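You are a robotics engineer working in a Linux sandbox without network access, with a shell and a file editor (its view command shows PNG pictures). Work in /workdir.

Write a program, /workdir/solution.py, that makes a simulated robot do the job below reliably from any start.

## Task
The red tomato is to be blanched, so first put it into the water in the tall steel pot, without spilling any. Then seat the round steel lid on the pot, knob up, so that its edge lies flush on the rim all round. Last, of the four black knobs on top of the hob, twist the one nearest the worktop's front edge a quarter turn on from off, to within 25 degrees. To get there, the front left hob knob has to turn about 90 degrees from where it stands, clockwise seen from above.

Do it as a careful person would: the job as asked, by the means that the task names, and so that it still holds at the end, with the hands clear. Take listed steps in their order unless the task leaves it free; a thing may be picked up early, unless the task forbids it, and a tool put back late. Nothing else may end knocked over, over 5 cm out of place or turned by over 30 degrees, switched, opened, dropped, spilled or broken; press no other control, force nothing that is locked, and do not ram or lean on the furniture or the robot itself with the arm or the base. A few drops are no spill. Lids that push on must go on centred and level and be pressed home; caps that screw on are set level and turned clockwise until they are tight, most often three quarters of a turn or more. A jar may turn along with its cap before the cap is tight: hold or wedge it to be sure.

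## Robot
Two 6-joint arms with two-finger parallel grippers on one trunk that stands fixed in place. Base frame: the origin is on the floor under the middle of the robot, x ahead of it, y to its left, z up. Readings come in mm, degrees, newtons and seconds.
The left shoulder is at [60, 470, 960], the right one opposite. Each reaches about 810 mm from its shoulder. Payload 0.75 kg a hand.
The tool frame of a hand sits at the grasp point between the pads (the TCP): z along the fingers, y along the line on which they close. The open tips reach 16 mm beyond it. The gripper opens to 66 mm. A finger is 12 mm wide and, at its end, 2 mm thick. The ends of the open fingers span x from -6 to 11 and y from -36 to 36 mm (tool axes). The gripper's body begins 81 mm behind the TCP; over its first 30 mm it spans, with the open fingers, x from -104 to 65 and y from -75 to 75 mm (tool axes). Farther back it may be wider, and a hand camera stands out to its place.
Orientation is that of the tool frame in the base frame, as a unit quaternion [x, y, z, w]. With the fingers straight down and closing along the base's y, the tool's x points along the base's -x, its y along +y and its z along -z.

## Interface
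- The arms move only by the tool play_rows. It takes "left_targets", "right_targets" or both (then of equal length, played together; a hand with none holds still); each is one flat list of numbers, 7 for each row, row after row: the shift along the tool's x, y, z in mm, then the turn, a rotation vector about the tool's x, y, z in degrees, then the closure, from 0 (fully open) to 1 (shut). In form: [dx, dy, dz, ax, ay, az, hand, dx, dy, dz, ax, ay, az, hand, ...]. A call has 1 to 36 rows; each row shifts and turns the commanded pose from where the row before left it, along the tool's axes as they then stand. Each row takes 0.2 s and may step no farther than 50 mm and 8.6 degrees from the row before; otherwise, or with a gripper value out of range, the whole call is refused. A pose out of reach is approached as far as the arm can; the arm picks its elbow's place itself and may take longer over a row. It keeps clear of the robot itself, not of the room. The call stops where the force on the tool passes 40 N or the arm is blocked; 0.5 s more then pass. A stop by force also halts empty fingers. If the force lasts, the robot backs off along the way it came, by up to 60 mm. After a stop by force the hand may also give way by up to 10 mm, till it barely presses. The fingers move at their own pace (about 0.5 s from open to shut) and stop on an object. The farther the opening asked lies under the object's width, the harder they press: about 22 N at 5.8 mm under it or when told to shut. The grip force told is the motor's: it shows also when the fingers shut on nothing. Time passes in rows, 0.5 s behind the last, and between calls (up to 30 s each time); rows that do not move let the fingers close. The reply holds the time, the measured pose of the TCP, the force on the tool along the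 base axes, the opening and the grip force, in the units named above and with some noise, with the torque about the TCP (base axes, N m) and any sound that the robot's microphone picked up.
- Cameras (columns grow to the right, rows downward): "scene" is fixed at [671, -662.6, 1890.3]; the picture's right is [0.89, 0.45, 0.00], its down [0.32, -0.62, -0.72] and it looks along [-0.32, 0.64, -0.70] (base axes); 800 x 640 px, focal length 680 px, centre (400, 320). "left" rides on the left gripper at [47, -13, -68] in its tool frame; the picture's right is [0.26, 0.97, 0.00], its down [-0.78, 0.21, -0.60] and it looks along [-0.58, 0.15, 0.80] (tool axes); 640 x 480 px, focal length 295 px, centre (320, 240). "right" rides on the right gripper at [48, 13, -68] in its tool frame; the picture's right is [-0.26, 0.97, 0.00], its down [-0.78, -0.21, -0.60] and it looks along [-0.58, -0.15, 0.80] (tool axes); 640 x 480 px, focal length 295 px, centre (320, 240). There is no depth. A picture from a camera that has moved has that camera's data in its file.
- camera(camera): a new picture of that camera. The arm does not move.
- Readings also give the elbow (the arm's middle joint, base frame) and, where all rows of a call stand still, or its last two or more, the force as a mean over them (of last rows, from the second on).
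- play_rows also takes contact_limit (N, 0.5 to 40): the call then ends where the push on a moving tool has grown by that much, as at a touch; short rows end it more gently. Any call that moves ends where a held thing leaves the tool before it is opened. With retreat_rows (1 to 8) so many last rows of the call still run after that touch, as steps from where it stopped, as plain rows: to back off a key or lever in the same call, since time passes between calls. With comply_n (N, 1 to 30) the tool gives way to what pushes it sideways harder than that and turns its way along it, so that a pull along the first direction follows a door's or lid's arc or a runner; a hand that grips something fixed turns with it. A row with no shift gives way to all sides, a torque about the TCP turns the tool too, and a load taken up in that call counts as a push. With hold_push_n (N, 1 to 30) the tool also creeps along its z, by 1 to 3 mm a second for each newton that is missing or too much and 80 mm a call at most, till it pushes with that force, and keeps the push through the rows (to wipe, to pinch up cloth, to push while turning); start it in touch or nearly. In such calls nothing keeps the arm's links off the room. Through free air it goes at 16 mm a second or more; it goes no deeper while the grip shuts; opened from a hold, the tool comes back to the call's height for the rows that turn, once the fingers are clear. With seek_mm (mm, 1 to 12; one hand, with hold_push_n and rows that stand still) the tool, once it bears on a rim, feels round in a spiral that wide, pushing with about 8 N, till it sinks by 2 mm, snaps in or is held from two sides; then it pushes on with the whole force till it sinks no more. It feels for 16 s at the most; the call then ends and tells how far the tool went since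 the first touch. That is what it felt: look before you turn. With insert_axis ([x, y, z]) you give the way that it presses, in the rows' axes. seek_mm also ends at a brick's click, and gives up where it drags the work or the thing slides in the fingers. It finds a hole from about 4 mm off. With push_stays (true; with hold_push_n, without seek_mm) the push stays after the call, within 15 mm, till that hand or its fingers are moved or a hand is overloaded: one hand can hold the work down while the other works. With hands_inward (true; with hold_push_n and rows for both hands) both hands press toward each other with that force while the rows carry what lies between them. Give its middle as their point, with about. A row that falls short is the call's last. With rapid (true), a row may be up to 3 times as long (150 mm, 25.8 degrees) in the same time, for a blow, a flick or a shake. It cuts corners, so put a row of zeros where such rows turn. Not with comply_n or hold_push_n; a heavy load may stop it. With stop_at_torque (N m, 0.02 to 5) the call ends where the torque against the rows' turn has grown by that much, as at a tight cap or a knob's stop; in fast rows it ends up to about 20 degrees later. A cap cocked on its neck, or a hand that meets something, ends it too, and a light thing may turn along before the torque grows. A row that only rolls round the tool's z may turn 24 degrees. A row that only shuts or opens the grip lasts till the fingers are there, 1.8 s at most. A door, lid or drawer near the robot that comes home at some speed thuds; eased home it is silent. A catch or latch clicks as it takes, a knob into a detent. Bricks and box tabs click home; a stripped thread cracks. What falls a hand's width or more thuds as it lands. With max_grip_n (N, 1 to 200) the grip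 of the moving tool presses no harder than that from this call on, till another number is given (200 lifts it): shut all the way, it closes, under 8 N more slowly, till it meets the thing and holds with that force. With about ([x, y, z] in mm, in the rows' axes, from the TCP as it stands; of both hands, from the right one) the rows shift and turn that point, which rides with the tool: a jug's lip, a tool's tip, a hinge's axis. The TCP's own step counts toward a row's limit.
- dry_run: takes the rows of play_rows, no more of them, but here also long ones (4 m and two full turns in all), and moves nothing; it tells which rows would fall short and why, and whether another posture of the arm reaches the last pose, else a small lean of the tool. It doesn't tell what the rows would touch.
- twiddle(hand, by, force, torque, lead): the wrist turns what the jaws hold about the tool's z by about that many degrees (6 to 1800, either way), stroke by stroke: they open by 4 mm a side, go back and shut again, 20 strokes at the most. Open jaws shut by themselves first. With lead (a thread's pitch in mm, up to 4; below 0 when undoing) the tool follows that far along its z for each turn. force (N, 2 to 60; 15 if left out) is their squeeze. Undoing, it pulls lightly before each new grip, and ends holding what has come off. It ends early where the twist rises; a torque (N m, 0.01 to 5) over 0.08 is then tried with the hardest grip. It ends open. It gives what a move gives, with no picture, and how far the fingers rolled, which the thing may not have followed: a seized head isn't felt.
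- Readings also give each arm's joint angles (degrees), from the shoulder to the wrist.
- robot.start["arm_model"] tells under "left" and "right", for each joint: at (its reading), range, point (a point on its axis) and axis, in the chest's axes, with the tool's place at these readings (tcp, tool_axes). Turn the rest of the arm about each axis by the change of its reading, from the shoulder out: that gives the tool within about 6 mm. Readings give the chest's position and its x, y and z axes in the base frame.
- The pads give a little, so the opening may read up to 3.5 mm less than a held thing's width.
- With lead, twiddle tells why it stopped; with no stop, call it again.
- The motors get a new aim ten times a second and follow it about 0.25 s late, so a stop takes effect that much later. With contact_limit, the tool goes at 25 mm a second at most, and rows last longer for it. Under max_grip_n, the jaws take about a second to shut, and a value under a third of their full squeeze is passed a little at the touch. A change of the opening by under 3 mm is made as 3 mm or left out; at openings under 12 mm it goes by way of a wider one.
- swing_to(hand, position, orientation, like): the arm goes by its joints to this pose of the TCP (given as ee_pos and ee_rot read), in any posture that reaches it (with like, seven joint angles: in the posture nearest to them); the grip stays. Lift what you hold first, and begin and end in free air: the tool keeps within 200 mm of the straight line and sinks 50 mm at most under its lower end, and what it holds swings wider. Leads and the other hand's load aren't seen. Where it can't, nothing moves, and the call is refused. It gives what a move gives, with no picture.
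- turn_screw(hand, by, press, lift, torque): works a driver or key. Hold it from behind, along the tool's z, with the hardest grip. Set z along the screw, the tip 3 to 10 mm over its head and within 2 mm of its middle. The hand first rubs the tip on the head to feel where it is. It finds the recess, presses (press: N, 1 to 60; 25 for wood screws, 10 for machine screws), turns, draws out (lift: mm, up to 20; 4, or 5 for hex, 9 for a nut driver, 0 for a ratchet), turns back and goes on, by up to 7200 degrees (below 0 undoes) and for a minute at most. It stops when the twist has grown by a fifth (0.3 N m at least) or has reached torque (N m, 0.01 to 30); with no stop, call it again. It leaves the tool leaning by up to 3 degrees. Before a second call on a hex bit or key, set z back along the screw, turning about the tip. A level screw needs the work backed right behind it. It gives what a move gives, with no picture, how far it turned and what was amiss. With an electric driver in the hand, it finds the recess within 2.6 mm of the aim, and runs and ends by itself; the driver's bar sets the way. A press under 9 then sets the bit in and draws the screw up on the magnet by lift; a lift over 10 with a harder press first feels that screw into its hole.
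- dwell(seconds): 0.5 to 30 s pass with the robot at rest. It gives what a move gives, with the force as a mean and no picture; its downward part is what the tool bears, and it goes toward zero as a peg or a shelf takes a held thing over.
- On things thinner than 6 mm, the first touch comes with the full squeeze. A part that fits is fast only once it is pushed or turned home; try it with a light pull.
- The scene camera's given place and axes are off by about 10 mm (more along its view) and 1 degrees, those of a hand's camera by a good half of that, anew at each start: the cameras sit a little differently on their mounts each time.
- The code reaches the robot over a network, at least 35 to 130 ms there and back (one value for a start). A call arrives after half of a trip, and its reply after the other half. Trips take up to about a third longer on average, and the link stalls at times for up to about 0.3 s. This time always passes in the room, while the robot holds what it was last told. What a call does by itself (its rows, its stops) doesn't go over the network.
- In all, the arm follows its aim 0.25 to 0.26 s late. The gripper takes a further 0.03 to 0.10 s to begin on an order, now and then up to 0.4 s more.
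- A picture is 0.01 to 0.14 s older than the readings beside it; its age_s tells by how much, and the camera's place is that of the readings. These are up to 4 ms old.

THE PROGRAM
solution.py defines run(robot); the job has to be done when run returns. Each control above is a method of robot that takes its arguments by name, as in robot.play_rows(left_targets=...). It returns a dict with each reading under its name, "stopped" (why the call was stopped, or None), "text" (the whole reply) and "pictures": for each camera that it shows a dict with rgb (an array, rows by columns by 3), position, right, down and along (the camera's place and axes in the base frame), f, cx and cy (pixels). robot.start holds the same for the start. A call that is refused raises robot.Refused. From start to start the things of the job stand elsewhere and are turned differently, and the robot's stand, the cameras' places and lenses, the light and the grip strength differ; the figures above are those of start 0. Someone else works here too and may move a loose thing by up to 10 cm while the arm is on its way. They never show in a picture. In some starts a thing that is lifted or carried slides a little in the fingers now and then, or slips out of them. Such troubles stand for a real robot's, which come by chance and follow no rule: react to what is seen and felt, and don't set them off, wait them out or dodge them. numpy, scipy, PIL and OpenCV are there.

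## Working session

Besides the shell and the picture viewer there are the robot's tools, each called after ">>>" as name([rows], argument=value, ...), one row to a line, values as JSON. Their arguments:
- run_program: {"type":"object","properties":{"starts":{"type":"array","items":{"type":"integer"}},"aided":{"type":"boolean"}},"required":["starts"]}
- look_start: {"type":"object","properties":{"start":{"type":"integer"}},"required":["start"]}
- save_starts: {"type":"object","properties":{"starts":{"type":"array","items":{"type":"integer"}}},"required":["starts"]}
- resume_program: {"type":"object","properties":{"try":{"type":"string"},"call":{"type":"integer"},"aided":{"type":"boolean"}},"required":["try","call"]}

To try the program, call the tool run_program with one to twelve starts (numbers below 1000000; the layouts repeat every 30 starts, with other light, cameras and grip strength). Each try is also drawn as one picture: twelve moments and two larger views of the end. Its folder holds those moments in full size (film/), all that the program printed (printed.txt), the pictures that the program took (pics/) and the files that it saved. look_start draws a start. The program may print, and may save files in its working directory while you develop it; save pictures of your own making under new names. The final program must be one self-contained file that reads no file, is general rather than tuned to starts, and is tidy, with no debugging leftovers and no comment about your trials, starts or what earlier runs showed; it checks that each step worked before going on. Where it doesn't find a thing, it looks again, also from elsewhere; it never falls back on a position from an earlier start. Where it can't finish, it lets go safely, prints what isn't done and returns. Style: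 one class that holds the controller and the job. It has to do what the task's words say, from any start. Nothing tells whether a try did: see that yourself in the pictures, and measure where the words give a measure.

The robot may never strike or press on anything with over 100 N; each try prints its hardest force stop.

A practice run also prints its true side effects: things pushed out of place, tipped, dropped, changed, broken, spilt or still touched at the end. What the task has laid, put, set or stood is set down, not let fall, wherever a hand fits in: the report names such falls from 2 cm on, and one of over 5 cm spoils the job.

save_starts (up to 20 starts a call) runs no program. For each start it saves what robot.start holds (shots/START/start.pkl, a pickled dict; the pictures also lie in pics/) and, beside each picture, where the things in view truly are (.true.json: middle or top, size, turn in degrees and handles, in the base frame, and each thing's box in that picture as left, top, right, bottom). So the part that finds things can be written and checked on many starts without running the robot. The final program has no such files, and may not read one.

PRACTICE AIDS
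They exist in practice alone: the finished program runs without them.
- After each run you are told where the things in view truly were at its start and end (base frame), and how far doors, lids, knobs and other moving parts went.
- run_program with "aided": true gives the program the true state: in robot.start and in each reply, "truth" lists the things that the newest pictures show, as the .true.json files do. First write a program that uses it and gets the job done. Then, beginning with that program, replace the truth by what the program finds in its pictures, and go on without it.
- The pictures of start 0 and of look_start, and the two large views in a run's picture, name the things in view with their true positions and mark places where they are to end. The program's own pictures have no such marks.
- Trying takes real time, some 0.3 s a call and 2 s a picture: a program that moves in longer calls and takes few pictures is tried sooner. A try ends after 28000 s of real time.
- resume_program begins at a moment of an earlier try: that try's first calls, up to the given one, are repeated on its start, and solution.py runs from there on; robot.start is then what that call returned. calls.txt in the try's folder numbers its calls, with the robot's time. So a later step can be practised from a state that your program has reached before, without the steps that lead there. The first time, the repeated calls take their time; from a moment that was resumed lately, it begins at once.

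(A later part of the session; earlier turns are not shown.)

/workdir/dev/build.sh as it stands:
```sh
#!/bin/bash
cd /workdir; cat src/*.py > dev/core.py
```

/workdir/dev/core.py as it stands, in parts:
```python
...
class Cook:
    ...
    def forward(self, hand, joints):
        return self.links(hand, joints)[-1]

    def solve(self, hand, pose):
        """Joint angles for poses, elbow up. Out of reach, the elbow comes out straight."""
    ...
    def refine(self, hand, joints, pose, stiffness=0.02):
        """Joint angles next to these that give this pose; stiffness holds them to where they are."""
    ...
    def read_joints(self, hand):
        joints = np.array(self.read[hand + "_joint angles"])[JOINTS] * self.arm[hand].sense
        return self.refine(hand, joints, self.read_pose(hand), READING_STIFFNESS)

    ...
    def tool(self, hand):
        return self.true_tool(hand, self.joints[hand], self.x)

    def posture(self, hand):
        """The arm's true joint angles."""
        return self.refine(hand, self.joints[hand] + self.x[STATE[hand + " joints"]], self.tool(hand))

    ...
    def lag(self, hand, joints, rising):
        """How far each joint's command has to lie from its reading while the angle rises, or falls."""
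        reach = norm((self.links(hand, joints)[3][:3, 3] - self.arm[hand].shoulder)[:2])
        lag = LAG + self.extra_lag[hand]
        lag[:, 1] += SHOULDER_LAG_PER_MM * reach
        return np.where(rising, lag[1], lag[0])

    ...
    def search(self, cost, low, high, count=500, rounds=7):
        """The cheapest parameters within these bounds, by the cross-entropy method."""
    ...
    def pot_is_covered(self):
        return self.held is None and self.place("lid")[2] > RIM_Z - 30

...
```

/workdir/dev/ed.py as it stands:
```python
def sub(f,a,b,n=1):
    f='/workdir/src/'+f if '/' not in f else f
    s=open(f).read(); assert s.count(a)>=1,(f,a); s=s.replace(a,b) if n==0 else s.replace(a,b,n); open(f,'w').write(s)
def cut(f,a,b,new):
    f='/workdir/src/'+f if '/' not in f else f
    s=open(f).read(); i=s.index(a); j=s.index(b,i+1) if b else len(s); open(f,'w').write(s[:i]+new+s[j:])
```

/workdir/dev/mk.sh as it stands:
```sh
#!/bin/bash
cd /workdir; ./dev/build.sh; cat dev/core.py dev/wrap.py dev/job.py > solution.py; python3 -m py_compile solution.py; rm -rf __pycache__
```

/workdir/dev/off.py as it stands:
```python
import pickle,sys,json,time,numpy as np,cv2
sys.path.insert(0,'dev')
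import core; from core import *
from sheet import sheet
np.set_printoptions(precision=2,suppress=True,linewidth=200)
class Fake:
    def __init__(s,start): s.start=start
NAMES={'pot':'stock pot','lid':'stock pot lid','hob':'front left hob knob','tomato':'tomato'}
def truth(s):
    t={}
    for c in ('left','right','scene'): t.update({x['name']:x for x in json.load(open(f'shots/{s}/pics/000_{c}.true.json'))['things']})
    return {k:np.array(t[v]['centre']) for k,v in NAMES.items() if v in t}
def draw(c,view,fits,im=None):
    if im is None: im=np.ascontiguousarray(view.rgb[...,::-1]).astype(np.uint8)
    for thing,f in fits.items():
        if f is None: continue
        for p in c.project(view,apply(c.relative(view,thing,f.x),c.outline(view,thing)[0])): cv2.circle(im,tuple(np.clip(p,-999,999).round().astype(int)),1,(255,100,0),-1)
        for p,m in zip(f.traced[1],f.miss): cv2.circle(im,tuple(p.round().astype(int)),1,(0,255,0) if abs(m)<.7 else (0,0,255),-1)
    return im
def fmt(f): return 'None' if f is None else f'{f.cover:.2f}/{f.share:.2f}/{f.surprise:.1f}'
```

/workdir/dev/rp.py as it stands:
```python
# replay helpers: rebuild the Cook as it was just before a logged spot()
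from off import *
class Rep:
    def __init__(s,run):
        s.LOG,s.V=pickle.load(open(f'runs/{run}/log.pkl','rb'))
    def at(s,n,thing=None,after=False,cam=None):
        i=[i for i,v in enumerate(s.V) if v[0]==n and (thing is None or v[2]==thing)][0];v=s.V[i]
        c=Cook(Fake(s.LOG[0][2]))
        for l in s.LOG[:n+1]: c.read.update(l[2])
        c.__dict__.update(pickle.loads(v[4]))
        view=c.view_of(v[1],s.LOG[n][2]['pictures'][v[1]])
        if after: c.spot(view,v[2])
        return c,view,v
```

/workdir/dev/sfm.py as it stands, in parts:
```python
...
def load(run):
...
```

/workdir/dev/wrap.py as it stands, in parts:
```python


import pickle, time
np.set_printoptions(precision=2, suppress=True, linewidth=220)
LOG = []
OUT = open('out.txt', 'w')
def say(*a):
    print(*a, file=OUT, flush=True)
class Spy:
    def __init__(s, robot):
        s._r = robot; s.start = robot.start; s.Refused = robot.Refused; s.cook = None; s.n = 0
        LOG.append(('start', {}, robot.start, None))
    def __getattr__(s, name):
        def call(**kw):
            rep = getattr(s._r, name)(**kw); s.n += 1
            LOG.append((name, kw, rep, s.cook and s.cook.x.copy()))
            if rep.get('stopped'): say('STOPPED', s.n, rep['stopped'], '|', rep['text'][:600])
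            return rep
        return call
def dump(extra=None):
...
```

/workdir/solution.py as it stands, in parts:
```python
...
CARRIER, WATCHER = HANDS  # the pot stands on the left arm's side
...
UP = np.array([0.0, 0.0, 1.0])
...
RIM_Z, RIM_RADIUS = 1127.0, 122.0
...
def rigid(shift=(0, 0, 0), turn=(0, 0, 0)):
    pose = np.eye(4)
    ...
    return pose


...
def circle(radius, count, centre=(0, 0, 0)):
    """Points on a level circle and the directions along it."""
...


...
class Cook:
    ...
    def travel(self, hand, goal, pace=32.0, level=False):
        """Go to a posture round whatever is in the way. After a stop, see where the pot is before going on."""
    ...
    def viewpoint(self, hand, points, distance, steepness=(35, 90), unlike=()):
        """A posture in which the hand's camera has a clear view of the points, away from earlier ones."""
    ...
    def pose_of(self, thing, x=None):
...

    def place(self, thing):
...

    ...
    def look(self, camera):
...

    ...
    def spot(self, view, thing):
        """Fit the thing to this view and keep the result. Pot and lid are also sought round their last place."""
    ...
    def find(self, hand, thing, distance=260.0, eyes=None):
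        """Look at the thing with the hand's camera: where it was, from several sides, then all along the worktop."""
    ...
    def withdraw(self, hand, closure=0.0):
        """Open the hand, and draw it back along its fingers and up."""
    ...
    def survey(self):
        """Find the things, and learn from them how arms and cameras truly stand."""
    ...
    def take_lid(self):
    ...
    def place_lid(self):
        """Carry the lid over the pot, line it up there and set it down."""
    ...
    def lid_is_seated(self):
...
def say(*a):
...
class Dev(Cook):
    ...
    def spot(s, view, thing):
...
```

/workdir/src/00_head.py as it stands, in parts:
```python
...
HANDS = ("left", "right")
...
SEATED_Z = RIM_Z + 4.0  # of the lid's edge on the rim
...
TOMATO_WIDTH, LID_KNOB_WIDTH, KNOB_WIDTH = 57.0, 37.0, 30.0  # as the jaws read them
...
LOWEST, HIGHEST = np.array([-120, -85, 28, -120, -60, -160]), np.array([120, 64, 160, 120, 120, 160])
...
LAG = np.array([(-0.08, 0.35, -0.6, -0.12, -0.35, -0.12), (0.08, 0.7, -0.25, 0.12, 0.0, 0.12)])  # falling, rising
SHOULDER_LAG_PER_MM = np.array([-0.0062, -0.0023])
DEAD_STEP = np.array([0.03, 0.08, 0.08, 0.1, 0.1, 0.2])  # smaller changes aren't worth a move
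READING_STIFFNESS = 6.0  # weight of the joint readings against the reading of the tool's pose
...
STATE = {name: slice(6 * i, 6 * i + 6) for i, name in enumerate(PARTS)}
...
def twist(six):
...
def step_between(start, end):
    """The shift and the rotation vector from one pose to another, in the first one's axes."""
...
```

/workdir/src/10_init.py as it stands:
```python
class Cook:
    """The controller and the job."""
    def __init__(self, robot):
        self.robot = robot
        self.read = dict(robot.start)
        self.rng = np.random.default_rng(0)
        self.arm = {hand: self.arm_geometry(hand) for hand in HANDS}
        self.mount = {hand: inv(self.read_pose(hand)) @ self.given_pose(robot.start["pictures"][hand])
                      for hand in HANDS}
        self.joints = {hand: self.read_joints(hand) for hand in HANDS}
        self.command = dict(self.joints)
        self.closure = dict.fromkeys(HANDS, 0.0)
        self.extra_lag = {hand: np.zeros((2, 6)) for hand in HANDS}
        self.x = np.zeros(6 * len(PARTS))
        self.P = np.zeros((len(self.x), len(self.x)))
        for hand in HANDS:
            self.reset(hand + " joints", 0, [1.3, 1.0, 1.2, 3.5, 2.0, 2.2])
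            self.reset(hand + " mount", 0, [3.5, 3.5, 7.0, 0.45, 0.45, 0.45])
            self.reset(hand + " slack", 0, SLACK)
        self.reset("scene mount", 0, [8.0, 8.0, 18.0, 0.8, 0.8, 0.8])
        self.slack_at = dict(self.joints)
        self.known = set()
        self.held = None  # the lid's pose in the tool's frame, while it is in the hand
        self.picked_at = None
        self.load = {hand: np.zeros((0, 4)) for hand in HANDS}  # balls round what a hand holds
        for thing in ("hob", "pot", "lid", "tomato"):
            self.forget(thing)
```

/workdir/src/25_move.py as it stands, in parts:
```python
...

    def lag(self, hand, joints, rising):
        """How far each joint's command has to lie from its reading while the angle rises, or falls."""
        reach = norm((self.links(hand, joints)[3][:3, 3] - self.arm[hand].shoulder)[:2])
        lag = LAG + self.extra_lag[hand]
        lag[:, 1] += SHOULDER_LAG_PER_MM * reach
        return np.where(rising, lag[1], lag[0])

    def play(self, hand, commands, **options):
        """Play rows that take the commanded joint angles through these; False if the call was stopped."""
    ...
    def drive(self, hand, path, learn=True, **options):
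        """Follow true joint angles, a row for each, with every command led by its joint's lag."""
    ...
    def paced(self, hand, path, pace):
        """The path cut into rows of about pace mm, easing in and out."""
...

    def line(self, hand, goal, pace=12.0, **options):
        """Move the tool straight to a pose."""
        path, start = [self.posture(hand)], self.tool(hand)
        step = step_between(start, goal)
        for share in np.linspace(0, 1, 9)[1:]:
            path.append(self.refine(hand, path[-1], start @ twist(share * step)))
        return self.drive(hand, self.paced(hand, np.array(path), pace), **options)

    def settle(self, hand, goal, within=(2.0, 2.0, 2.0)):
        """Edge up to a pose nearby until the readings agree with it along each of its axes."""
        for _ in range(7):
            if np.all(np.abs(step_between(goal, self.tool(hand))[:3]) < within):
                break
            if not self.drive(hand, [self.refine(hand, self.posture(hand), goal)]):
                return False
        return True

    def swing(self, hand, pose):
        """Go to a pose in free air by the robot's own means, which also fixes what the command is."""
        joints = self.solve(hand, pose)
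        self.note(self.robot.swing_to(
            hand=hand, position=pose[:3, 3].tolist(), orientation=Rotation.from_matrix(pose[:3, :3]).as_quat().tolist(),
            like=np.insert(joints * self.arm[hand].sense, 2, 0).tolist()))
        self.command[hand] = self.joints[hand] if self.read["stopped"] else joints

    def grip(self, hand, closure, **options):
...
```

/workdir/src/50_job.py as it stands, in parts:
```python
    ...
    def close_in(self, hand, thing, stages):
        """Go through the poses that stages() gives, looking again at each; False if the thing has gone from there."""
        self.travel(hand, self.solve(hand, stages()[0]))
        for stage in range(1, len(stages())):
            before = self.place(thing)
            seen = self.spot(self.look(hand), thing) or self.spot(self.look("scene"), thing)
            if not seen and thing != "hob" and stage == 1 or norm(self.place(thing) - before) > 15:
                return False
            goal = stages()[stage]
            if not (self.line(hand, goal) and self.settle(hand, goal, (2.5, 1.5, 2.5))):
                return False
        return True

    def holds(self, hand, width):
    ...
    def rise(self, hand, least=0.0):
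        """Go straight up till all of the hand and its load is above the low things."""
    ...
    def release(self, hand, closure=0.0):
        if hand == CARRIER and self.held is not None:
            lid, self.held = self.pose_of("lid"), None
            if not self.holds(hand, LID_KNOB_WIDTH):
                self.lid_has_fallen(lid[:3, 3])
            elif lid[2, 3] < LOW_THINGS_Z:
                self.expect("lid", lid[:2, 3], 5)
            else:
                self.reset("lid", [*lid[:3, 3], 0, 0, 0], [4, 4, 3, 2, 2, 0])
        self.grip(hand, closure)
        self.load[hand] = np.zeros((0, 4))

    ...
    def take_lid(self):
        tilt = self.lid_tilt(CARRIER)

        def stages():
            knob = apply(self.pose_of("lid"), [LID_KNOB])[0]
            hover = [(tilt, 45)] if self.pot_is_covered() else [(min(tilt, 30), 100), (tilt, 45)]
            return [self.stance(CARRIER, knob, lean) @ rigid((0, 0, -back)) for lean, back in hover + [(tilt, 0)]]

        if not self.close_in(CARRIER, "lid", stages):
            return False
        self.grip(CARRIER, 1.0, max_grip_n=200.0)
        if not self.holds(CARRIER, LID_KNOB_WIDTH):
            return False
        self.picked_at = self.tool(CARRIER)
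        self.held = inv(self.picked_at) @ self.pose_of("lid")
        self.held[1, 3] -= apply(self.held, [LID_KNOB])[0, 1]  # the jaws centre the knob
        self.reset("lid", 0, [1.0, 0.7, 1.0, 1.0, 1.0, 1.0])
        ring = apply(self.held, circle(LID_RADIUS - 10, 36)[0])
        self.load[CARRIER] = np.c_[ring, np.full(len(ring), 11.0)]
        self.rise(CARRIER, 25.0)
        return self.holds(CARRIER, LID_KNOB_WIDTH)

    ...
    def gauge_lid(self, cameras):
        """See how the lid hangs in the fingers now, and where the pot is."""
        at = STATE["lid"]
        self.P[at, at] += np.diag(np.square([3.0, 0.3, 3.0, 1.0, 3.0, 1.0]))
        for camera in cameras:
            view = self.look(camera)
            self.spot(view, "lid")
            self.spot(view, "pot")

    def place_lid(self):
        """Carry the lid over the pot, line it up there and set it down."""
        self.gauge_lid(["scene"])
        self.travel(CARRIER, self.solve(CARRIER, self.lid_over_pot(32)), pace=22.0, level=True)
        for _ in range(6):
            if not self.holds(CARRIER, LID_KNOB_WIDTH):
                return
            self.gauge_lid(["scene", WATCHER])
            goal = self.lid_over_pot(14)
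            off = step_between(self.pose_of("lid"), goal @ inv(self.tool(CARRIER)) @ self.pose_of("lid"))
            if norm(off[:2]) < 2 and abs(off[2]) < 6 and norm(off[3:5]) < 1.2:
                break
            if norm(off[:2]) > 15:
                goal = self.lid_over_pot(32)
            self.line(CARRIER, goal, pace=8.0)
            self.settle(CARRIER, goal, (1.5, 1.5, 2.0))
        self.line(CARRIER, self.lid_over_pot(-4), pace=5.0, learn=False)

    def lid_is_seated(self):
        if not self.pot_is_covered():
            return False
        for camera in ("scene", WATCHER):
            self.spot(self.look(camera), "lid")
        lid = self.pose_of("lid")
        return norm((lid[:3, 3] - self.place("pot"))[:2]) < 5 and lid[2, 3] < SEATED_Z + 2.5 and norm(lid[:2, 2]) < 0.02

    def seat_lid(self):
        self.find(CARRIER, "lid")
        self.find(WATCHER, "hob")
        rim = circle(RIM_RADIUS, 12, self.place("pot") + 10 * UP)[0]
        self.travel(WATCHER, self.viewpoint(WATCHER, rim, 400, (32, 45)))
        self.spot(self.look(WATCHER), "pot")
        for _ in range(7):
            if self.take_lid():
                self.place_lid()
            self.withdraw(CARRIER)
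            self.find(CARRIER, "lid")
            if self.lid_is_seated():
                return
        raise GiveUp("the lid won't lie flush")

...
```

```bash
cd /workdir && cat > dev/sm.py <<'E'
import pickle,sys,re,glob,numpy as np
for d in sorted(sum([glob.glob(f'runs/{a}*') for a in sys.argv[1:]],[])):
    try: LOG,V=pickle.load(open(d+'/log.pkl','rb'))
    except Exception as e: print(d,'no log');continue
    T=open(d+'/out.txt').read().split('\n');o=d[5:]+': '
    cnt=lambda k:sum(l.startswith('== '+k) and '->' not in l for l in T)
    o+=f"tom{cnt('take_tomato')} lid{cnt('take_lid')} knob{cnt('twist_knob')} "
    R=[l[2] for l in LOG if 'clock' in l[2]]
    o+='F%.0f el%.0f '%(max(np.linalg.norm(r[h+'_wrist_force']) for r in R for h in('left','right')),min(r[h+'_joint angles'][3] for r in R for h in('left','right')))
    o+='w'+'/'.join(l.split()[4] for l in T if ' grip ' in l and l.split()[3]=='1.0')+' '
    i=[k for k,l in enumerate(T) if ' grip left 0.0' in l]
    for k in i:
        m=re.search(r'to \[ *(-?[\d.]+) +(-?[\d.]+) +([\d.]+)\].*miss (\[.*?\])',T[k-1])
        if m: o+=f'rel z{m[3]}{re.sub(" +"," ",m[4])} '
    o+='ang'+'/'.join(l.split()[-1][:5] for l in T if 'knob angle' in l)+' '
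    k=[k for k,l in enumerate(T) if l.startswith('== lid_is_seated ->')]
    for kk in k:
        l=[l for l in T[:kk] if ' rel [' in l]
        if l: o+=T[kk].split()[-1][0]+re.sub(' +',' ',l[-1][l[-1].index(' tilt'):])+' '
    o+='NO:'+','.join(l.split()[0]+l.split()[2][0]+'-'+l.split()[3][:3] for l in T if ' see ' in l and ' NO' in l and 'scene tomato' not in l)
    o+=' '+' '.join(f'{n}:{l[2]["text"].split("heard: ")[1].split(chr(10))[0]}' for n,l in enumerate(LOG) if 'heard' in l[2].get('text','') and 'click' not in l[2]['text'])
    print(o)
    for l in T:
        if 'STOPPED' in l: print('   ',l[:150])
        elif 'FAILED' in l or '-> False' in l: print('   ',l[:120])
        m=re.search(r'moved \[(.*?)\]',l)
        if m and int(l.split()[0])>12 and np.linalg.norm(np.array(m[1].split(),float))>8: print('   ',re.sub(' +',' ',l)[:110])
    p=open(d+'/printed.txt').read().strip()
    if p: print('    PRINTED',p[-400:])
E
python3 dev/sm.py 009; sed -n '/== take_lid$/,/== turn_knob/p' runs/009_start4/out.txt | cut -c1-160
```

```text
009_start1: tom1 lid1 knob1 F35 el15 w56.6/37.3/30.8 rel z972.[-0.3 0.2 0.3] ang87.0 T tilt [-0.3 -0.3] rel [-1.1 -0.7 4.6] NO:22l-pot,46r-lid,49s-pot,50r-pot,53s-pot,67r-hob 
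009_start19: tom1 lid1 knob1 F31 el45 w58.0/37.1/29.9 rel z972.[ 0. -1.8 1.6] ang87.0 T tilt [-0.1 0.4] rel [0.2 1.2 3.4] NO:0s-hob,22l-pot,48s-pot 
009_start4: tom1 lid1 knob1 F37 el23 w58.1/37.0/29.8 rel z987.[ 0.6 0.1 -4.2] angNone/84.0 T tilt [-0. 0.] rel [-1.9 -0.7 4.7] NO:41l-lid 
009_start8: tom1 lid2 knob1 F34 el18 w55.1/38.5/29.9 rel z992.[0.6 1.5 1.6] ang84.0 T tilt [-0.1 -0.1] rel [-0.1 1.2 3.9] NO:39l-lid,48l-lid 
     40 see scene lid ok None 0.51/0.98/1.1 moved [49.6 24.9 0.3] err [ -0.5 0. -18.9] tilt [ 0. -0.]
    == take_lid -> False
    == lid_is_seated -> False
== take_lid
36 t73 left rows 7 to [ 480.  497. 1070.] tilt 30 miss [ 0.  -1.1  2.1] F [14. -1.  5.] w 65.9 
  37 see left lid ok 0.52/0.82/1.4 moved [-0.5  0.5 -0. ] err [ -7.3   0.5 -19.1] tilt [-0. -0.]
38 t77 left rows 13 to [ 491.  498. 1007.] tilt 59 miss [-2.9  0.9 -5.5] F [ 1. -0.  7.] w 65.9 
39 t78 left rows 1 to [ 491.  498. 1007.] tilt 59 miss [-1.1  0.6 -2.5] F [ 0.  0. -8.] w 65.9 
40 t79 left rows 1 to [ 491.  498. 1007.] tilt 59 miss [-0.4  0.2 -1.4] F [-0.  0. -9.] w 65.9 
  41 see left lid NO None 0.12/0.40/3.6
  42 see scene lid ok 0.44/0.85/0.4 moved [-0.1 -0.1 -0. ] err [ -7.4   0.4 -19.2] tilt [-0. -0.]
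43 t82 left rows 6 to [530. 500. 984.] tilt 59 miss [ 0.8 -0.5 -0.9] F [-12.  -1.   2.] w 65.9 
44 grip left 1.0 37.0 29.2
45 t86 left rows 7 to [ 532.  500. 1053.] tilt 59 miss [ 0.9 -0.7 -7.1] F [  2.   0. -13.] w 37.0 
== take_lid -> True
== place_lid
  46 see scene lid ok 0.55/0.86/0.8 moved [ 1.  -0.2 -1.3] err [ -7.2   0.8 -20.3] tilt [ 0.2 -0.1]
  46 see scene pot ok 0.84/0.94/0.4 moved [ 0.1  0.  -0. ] err [  -5.7    0.6 1127.1]
47 t94 left rows 25 to [ 601.  121. 1207.] tilt 58 miss [ 1.7  0.6 -8.1] F [-23.  16. -18.] w 37.0 
  48 see scene lid ok 0.63/0.78/0.4 moved [-0.4  0.4  0.9] err [ -6.5   1.5 -20. ] tilt [ 0.3 -0.7] rel [ 1.2  1.8 28.9]
  48 see scene pot ok 0.31/0.86/0.3 moved [ 0.  0. -0.] err [  -5.7    0.7 1127.1]
  49 see right lid ok 0.55/0.76/2.0 moved [ 0.2 -0.4  0.5] err [ -6.2   1.  -19.4] tilt [ 0.5 -0.8] rel [ 1.2  1.1 29.5]
  49 see right pot ok 0.33/0.93/0.4 moved [ 0.  0. -0.] err [  -5.4    1.  1127. ]
50 t97 left rows 4 to [ 601.  121. 1187.] tilt 58 miss [-0.6 -1.5 -6.4] F [ 29. -18.  11.] w 37.0 
51 t98 left rows 1 to [ 601.  121. 1187.] tilt 58 miss [-1.2 -0.2 -3.1] F [ 28. -18.  12.] w 37.0 
52 t99 left rows 1 to [ 601.  121. 1187.] tilt 58 miss [-0.7  0.3 -2.8] F [-14.  10. -11.] w 37.0 
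53 t100 left rows 1 to [ 601.  121. 1187.] tilt 58 miss [ 0.7 -0.6 -2.5] F [-23.  16. -18.] w 37.0 
54 t101 left rows 1 to [ 601.  121. 1187.] tilt 58 miss [-1.   0.5 -3.8] F [ 27. -19.  11.] w 37.0 
55 t102 left rows 1 to [ 601.  122. 1187.] tilt 58 miss [ 0.6  0.1 -3. ] F [-23.  16. -18.] w 37.0 
56 t103 left rows 1 to [ 601.  121. 1187.] tilt 58 miss [ 0.9  0.1 -1.6] F [-23.  15. -18.] w 37.0 
  57 see scene lid ok 0.71/0.89/0.3 moved [ 0.2 -0.  -0.5] err [ -5.1   1.2 -19.1] tilt [ 0.2 -0.5] rel [ 1.2  0.2 15.9]
  57 see scene pot ok 0.25/0.83/0.2 moved [0. 0. 0.] err [  -5.4    1.  1127. ]
  58 see right lid ok 0.60/0.85/0.9 moved [-0.1 -0.3  0.3] err [ -5.2   0.9 -18.8] tilt [ 0.1 -0.4] rel [ 1.2  0.  16.2]
  58 see right pot ok 0.23/0.77/0.2 moved [0. 0. 0.] err [  -5.4    0.9 1127. ]
59 t106 left rows 6 to [ 601.  122. 1169.] tilt 59 miss [-2.1 -0.8  6.1] F [ 28. -18.  11.] w 37.0 
== withdraw left
60 grip left 0.0 65.9 0.0
61 t110 left rows 6 to [ 564.  143. 1200.] tilt 59 miss [-1.3 -0.7  7.7] F [ 18. -13.   9.] w 65.9 
== find left lid
62 t115 left rows 17 to [ 478.  183. 1261.] tilt 64 miss [-1.1 -0.1  2.2] F [14. -8. 11.] w 65.9 
  63 see left lid ok 0.86/0.94/0.7 moved [-0.6  0.9 -1.8] err [ -5.8   1.6 -19.7] tilt [-0.1  0.3] rel [-2.4 -0.2  4.2]
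== lid_is_seated
  64 see scene lid ok 0.78/0.84/1.4 moved [ 0.4 -0.1  0.1] err [ -5.4   1.5 -19.6] tilt [-0.   0.1] rel [-1.8 -0.5  4.4]
  65 see right lid ok 0.75/0.87/1.6 moved [-0.  -0.2  0.3] err [ -5.4   1.3 -19.3] tilt [-0.  0.] rel [-1.9 -0.7  4.7]
== lid_is_seated -> True
== turn_knob
```

```bash
cd /workdir && cat > dev/e5.py <<'E'
class Exp(Dev):
    off = np.zeros(3)
    def lid_over_pot(s, gap):
        return rigid(s.off) @ super().lid_over_pot(gap)
    def work(s):
        s.survey(); s.find(CARRIER, 'lid'); s.find(WATCHER, 'hob')
        rim = circle(RIM_RADIUS, 12, s.place("pot") + 10 * UP)[0]
        s.travel(WATCHER, s.viewpoint(WATCHER, rim, 400, (32, 45))); s.spot(s.look(WATCHER), "pot")
        def T():
            t = [t for t in LOG[-1][2]['truth'] if t['name'] == 'stock pot lid'][0]; return (np.array(t['centre']) - [*s.T['pot'][:2], 1150]).tolist(), t['tilt'], t['foot_top_z']
        for off in [(0, 0), (3, 0), (0, 3), (-4, 0), (0, -5), (6, 0), (0, 8), (-11, 0), (0, -16), (0, 0)]:
            s.off = np.array([*off, 0.])
            for _ in range(3):
                if s.take_lid(): break
                s.withdraw(CARRIER); s.find(CARRIER, 'lid')
            s.place_lid(); a = T(); b = (s.place('lid') - s.place('pot')).round(1)
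            s.withdraw(CARRIER); s.find(CARRIER, 'lid'); ok = s.lid_is_seated()
            say('@@', off, 'pressed', a, 'felt', b, 'free', T(), 'seen', (s.place('lid') - s.place('pot')).round(1), np.degrees(s.pose_of('lid')[:2, 2]).round(1), ok)
Dev = Exp
E
./dev/mk.sh; cat dev/e5.py >> solution.py
```

```text
(no output)
```

>>> run_program(starts=[10], aided=true)

```text
start 10: the program ran to its end; ended at 338 s after 226 calls; force stops 0; side effects: none; picture: runs/010_start10/film.png
truly, at the start (base frame, mm): tomato middle [294.0, -39.0, 955.0], turned -91.0 degrees; stock pot middle [488.0, 188.0, 1032.0], turned 17.0 degrees; stock pot lid middle [375.0, 535.0, 960.0], turned -98.0 degrees; front left hob knob middle [375.0, -218.0, 945.0], turned to 0.0 degrees (shut 0.0, open 165.0); dial middle [500.0, -400.0, 978.0], turned to 0.0 degrees (shut 0.0, open 355.0); kitchen timer middle [500.0, -400.0, 947.0], turned -90.0 degrees; lower microwave power dial middle [530.0, 730.0, 1110.0], turned to 180.0 degrees (shut 0.0, open 180.0); back left hob knob middle [437.0, -218.0, 945.0], turned to 0.0 degrees (shut 0.0, open 165.0); lower microwave timer dial middle [530.0, 730.0, 1028.0], turned to 0.0 degrees (shut 0.0, open 300.0); upper microwave timer dial middle [515.0, 759.0, 1280.0], turned to 0.0 degrees (shut 0.0, open 300.0); back right hob knob middle [499.0, -218.0, 945.0], turned to 0.0 degrees (shut 0.0, open 165.0); front right hob knob middle [561.0, -218.0, 945.0], turned to 0.0 degrees (shut 0.0, open 165.0)
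truly, at the end (base frame, mm): tomato middle [294.0, -39.0, 955.0], turned -91.0 degrees; stock pot middle [488.0, 188.0, 1032.0], turned 18.0 degrees; stock pot lid middle [487.0, 190.0, 1150.0], turned -144.0 degrees; front left hob knob middle [375.0, -218.0, 945.0], turned to 0.0 degrees (shut 0.0, open 165.0); back left hob knob middle [437.0, -218.0, 945.0], turned to 0.0 degrees (shut 0.0, open 165.0); back right hob knob middle [499.0, -218.0, 945.0], turned to 0.0 degrees (shut 0.0, open 165.0)
truly, parts that move: front left hob knob turns from 0 (shut) to 165 (open) degrees: 0 at the start, 0 to 0 on the way, 0 at the end; dial turns from 0 (shut) to 355 (open) degrees: 0 at the start, 0 to 0 on the way, 0 at the end; lower microwave power dial turns from 0 (shut) to 180 (open) degrees: 180 at the start, 180 to 180 on the way, 180 at the end; back left hob knob turns from 0 (shut) to 165 (open) degrees: 0 at the start, 0 to 0 on the way, 0 at the end; lower microwave timer dial turns from 0 (shut) to 300 (open) degrees: 0 at the start, 0 to 0 on the way, 0 at the end; upper microwave timer dial turns from 0 (shut) to 300 (open) degrees: 0 at the start, 0 to 0 on the way, 0 at the end; back right hob knob turns from 0 (shut) to 165 (open) degrees: 0 at the start, 0 to 0 on the way, 0 at the end; front right hob knob turns from 0 (shut) to 165 (open) degrees: 0 at the start, 0 to 0 on the way, 0 at the end
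```

```bash
cd /workdir && grep '@@' runs/010_start10/out.txt; python3 dev/sm.py 010 | cut -c1-200
```

```text
@@ (0, 0) pressed ([0.0, 2.0, 0.0], 0, [1120.0, 1180.0]) felt [-0.1  1.3  5.3] free ([0.0, 2.0, 0.0], 0, [1120.0, 1180.0]) seen [-0.3  1.4  4.7] [-0.1  0.1] True
@@ (3, 0) pressed ([2.0, 2.0, 1.0], 0, [1120.0, 1182.0]) felt [2.  0.9 5.4] free ([2.0, 2.0, 1.0], 0, [1120.0, 1182.0]) seen [1.7 1.  5.3] [-0.4 -0.1] True
@@ (0, 3) pressed ([-1.0, 3.0, 2.0], 1, [1120.0, 1185.0]) felt [-1.1  1.9  6.4] free ([-1.0, 3.0, 2.0], 1, [1120.0, 1185.0]) seen [-1.8  2.8  6.8] [ 0.2 -0.7] False
@@ (-4, 0) pressed ([-3.0, 1.0, 1.0], 0, [1121.0, 1182.0]) felt [-2.9 -0.2  6. ] free ([-3.0, 1.0, 1.0], 0, [1120.0, 1182.0]) seen [-3.2 -0.5  5.5] [ 0.1 -0.1] True
@@ (0, -5) pressed ([0.0, -2.0, 1.0], 0, [1120.0, 1182.0]) felt [ 0.4 -3.9  5.8] free ([0.0, -2.0, 1.0], 0, [1120.0, 1182.0]) seen [-0.2 -3.6  5.3] [-0.2  0.1] True
@@ (6, 0) pressed ([4.0, 1.0, 3.0], 1, [1119.0, 1187.0]) felt [ 4.1 -0.9  7.4] free ([4.0, 0.0, 3.0], 1, [1119.0, 1186.0]) seen [ 3.8 -0.8  7.1] [-1.3  0. ] False
@@ (0, 8) pressed ([-1.0, 10.0, 5.0], 2, [1121.0, 1190.0]) felt [-0.2  7.   9.6] free ([-1.0, 8.0, 3.0], 3, [1115.0, 1192.0]) seen [-1.7  7.9  8. ] [ 0.1 -2.8] False
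@@ (-11, 0) pressed ([-9.0, 5.0, 5.0], 2, [1120.0, 1191.0]) felt [-8.1  2.9  9.8] free ([-6.0, 4.0, 3.0], 3, [1115.0, 1192.0]) seen [-9.   3.1  8.7] [ 1.2 -0.8] False
@@ (0, -16) pressed ([0.0, -13.0, 6.0], 2, [1121.0, 1191.0]) felt [  0.7 -15.   10.2] free ([0.0, -9.0, 3.0], 4, [1113.0, 1194.0]) seen [  0.1 -11.9   7.8] [-0.3  3.5] False
@@ (0, 0) pressed ([-1.0, 2.0, 0.0], 0, [1120.0, 1180.0]) felt [-1.2  0.   5.6] free ([-1.0, 2.0, 0.0], 0, [1120.0, 1180.0]) seen [-1.8  0.1  5.3] [-0.2  0. ] True
010_start10: tom0 lid10 knob0 F40 el34 w37.5/37.7/37.8/37.4/37.9/38.2/37.2/37.9/38.4/37.5 ang T tilt [-0.1 0.1] rel [-0.3 1.4 4.7] T tilt [-0.4 -0.1] rel [1.7 1. 5.3] F tilt [ 0.2 -0.7] rel [-1.8 2.8 
     14 see right hob ok 0.59/1.00/3.9 moved [8. 3.6 0. ] err [ -1. -0. 936.]
    == lid_is_seated -> False
    == lid_is_seated -> False
    == lid_is_seated -> False
    == lid_is_seated -> False
    == lid_is_seated -> False
```

```bash
cd /workdir
cat > dev/sag.py <<'E'
from rp import *
import glob
D=[]
for d in sorted(glob.glob('runs/009*')+glob.glob('runs/010*')+glob.glob('runs/008*')):
    R=Rep(d[5:]);c=Cook(Fake(R.LOG[0][2]));last=None
    Q=[];q=None
    for l in R.LOG:
        if 'clock' in l[2]: c.read.update(l[2]);q=c.read_joints('left')
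        Q.append(q)
    Q=np.array(Q)
    for v in R.V:
        s=pickle.loads(v[4]);cmd=s['command']['left'];n=v[0]
        if n<5 or (last is not None and np.allclose(cmd,last)): continue
        last=cmd;k=n
        while 'clock' not in R.LOG[k][2]: k-=1
        dq=Q[k]-Q[k-1];q=Q[k]
        lever=100*(c.forward('left',q+.01*np.eye(6))[:,2,3]-c.forward('left',q)[2,3])
        D.append((s['held'] is not None,dq,cmd-q-c.lag('left',q,dq>0),lever))
for j in (0,1,2,3,4):
  for held in (0,1):
    for sg in (-1,1):
        A=np.array([(d[2][j],d[3][j]) for d in D if d[0]==held and d[1][j]*sg>.3])
        if len(A)>1: print(j,'held',held,'dir',sg,'n',len(A),'res %.2f sd %.2f lever %.1f'%(A[:,0].mean(),A[:,0].std(),A[:,1].mean()))
E
python3 dev/sag.py
```

```text
0 held 0 dir -1 n 39 res -0.05 sd 0.09 lever 0.0
0 held 0 dir 1 n 45 res 0.02 sd 0.19 lever 0.0
0 held 1 dir -1 n 10 res -0.06 sd 0.24 lever 0.0
0 held 1 dir 1 n 3 res -0.07 sd 0.07 lever 0.0
1 held 0 dir -1 n 48 res 0.14 sd 0.75 lever -7.3
1 held 0 dir 1 n 43 res 0.14 sd 0.31 lever -8.1
1 held 1 dir -1 n 14 res -0.54 sd 0.71 lever -8.5
1 held 1 dir 1 n 22 res 0.04 sd 0.32 lever -9.1
2 held 0 dir -1 n 39 res -0.26 sd 0.52 lever -6.5
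2 held 0 dir 1 n 51 res 0.20 sd 0.45 lever -6.4
2 held 1 dir -1 n 35 res -0.78 sd 0.60 lever -6.6
2 held 1 dir 1 n 7 res -0.06 sd 0.36 lever -6.8
3 held 0 dir -1 n 43 res -0.05 sd 0.27 lever -1.0
3 held 0 dir 1 n 42 res -0.02 sd 0.33 lever 0.2
3 held 1 dir -1 n 11 res 0.22 sd 0.44 lever 0.0
3 held 1 dir 1 n 6 res -0.01 sd 0.25 lever 0.1
4 held 0 dir -1 n 49 res 0.04 sd 0.34 lever -1.8
4 held 0 dir 1 n 40 res 0.10 sd 0.28 lever -1.5
4 held 1 dir -1 n 7 res -0.09 sd 0.17 lever -2.0
4 held 1 dir 1 n 31 res 0.01 sd 0.42 lever -2.0
```

```bash
cd /workdir && python3 - <<'E'
import pickle,glob
for d in sorted(glob.glob('runs/009*')):
    LOG,V=pickle.load(open(d+'/log.pkl','rb'));T=open(d+'/out.txt').read().split('\n')
    for n,l in enumerate(LOG):
        if 'clock' in l[2]:
            for h in('left','right'):
                if l[2][h+'_joint angles'][3]<27:
                    k=[i for i,t in enumerate(T) if t.startswith(f'{n} t') and h in t]
                    if k: print(d[5:],n,h,l[2][h+'_joint angles'][3],[t for t in T[:k[0]] if t.startswith('==')][-1],T[k[0]][:60])
E
```

```text
009_start1 74 right 26.9 == withdraw right 74 t138 right rows 6 to [407.  35. 998.] tilt 27 miss [0.8 0
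009_start1 75 right 15.0 == withdraw right 75 t140 right rows 4 to [ 408.   36. 1018.] tilt 27 miss [-0
009_start4 20 left 23.2 == take_tomato 20 t38 left rows 7 to [ 377.  -36. 1032.] tilt 16 miss [ 0.7
009_start8 80 right 18.0 == withdraw right 80 t155 right rows 3 to [ 565. -207. 1019.] tilt 15 miss [-0
```

```bash
cd /workdir && python3 - <<'E'
import sys; sys.path.insert(0,'dev')
from ed import *
sub('00_head.py','DEAD_STEP =','''LID_SAG = 0.05  # degrees that a joint gives under the lid, for each mm that a degree of it lifts the tool
DEAD_STEP =''')
sub('10_init.py','        self.extra_lag =','        self.weight = dict.fromkeys(HANDS, 0.0)  # what each hand bears, in lids\n        self.extra_lag =')
sub('25_move.py','''        lag = LAG + self.extra_lag[hand]
''','''        lag = LAG + self.extra_lag[hand] + np.outer((1.5, 0.5), self.weight[hand] * self.sag(hand, joints))
''')
sub('25_move.py','    def lag(self','''    def sag(self, hand, joints):
        """The change of the joints' commands that bears the weight of the lid."""
        return LID_SAG * 100 * (self.forward(hand, joints + 0.01 * np.eye(6)) - self.forward(hand, joints))[:, 2, 3]

    def bear(self, hand, weight):
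        """Take up a weight, given in lids, without moving; below zero, press down."""
        change, self.weight[hand] = weight - self.weight[hand], weight
        if change:
            self.play(hand, [self.command[hand] + change * self.sag(hand, self.joints[hand])] * 2)

    def lag(self''')
cut('25_move.py','    def line(','    def swing','''    def line(self, hand, goal, pace=12.0, **options):
        """Move the tool straight to a pose, or as far that way as it gets with a bent elbow."""
        path, start = [self.posture(hand)], self.tool(hand)
        step = step_between(start, goal)
        for share in np.linspace(0, 1, 13)[1:]:
            joints = self.refine(hand, path[-1], start @ twist(share * step))
            if len(path) > 1 and joints[2] < min(LOWEST[2] - 3, path[-1][2]):
                break
            path.append(joints)
        return self.drive(hand, self.paced(hand, np.array(path), pace), **options)

    def settle(self, hand, goal, within, axes):
        """Edge up to a pose nearby until the readings agree with it along each of these axes."""
        for _ in range(7):
            if np.all(np.abs((self.tool(hand) - goal)[:3, 3] @ axes) < within):
                break
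            if not self.drive(hand, [self.refine(hand, self.posture(hand), goal)]):
                return False
        return True

''')
sub('50_job.py','(2.5, 1.5, 2.5))','(2.5, 1.5, 2.5), goal[:3, :3])')
sub('50_job.py','''        self.grip(hand, closure)
        self.load[hand]''','''        self.bear(hand, 0.0)
        self.grip(hand, closure)
        self.load[hand]''')
sub('50_job.py','''        self.rise(CARRIER, 25.0)
''','''        self.bear(CARRIER, 1.0)
        self.rise(CARRIER, 25.0)
''')
cut('50_job.py','    def place_lid','    def seat_lid','''    def place_lid(self):
        """Carry the lid over the pot, line it up there and set it down."""
        self.gauge_lid(["scene"])
        self.travel(CARRIER, self.solve(CARRIER, self.lid_over_pot(32)), pace=22.0, level=True)
        for _ in range(6):
            if not self.holds(CARRIER, LID_KNOB_WIDTH):
                return
            self.gauge_lid(["scene", WATCHER])
            off, lean = self.place("lid") - self.place("pot"), np.degrees(norm(self.pose_of("lid")[:2, 2]))
            if norm(off[:2]) < 2 and off[2] < 24 and lean < 1.2:
                break
            goal = self.lid_over_pot(13 if norm(off[:2]) < 15 else 32)
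            self.line(CARRIER, goal, pace=8.0)
            self.settle(CARRIER, goal, (1.2, 1.2, 3.0), np.eye(3))
        self.line(CARRIER, self.lid_over_pot(0), pace=4.0, learn=False)
        self.bear(CARRIER, -0.8)
        for _ in range(5):
            off = (self.place("pot") - self.place("lid")) * (1, 1, 0)
            if norm(off) < 1.0:
                break
            self.drive(CARRIER, [self.refine(CARRIER, self.posture(CARRIER), rigid(off) @ self.tool(CARRIER))], False)

    def lid_is_seated(self, leeway):
        """Whether the lid lies centred, level and all the way down, as seen from several sides."""
        if not self.pot_is_covered():
            return False
        for camera in ("scene", WATCHER):
            self.spot(self.look(camera), "lid")
        off, lean = self.place("lid") - self.place("pot"), np.degrees(norm(self.pose_of("lid")[:2, 2]))
        return norm(off[:2]) < 2.5 * leeway and lean < 0.55 * leeway and self.place("lid")[2] < SEATED_Z + 2 * leeway

''')
sub('50_job.py','''        for _ in range(7):
            if self.take_lid():
                self.place_lid()
            self.withdraw(CARRIER)
            self.find(CARRIER, "lid")
            if self.lid_is_seated():
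''','''        for attempt in range(8):
            if self.take_lid():
                self.place_lid()
            self.withdraw(CARRIER)
            self.find(CARRIER, "lid")
            if self.lid_is_seated(leeway=1 + 0.08 * attempt):
''')
sub('50_job.py','''        self.P[at, at] += np.diag(np.square([3.0, 0.3, 3.0, 1.0, 3.0, 1.0]))
''','''        self.P[at, at] += np.diag(np.square([3.0, 0.3, 3.0, 1.0, 3.0, 1.0]))
        self.P[STATE["pot"], STATE["pot"]] += np.diag(np.square([0.3, 0.3, 0, 0, 0, 0]))
''')
sub('dev/sm.py',"if m and int(l.split()[0])>12 and","if m and int(l.split()[0])>12 and 'right hob' not in l and")
sub('dev/sm.py',"    o+='NO:'","""    tl=[t for l in LOG for t in l[2].get('truth',[]) if t['name']=='stock pot lid']
    if tl: o+=str(tl[-1]['foot_top_z']).replace('.0','')+' '
    o+='NO:'""")
E
./dev/mk.sh
```

```text
(no output)
```

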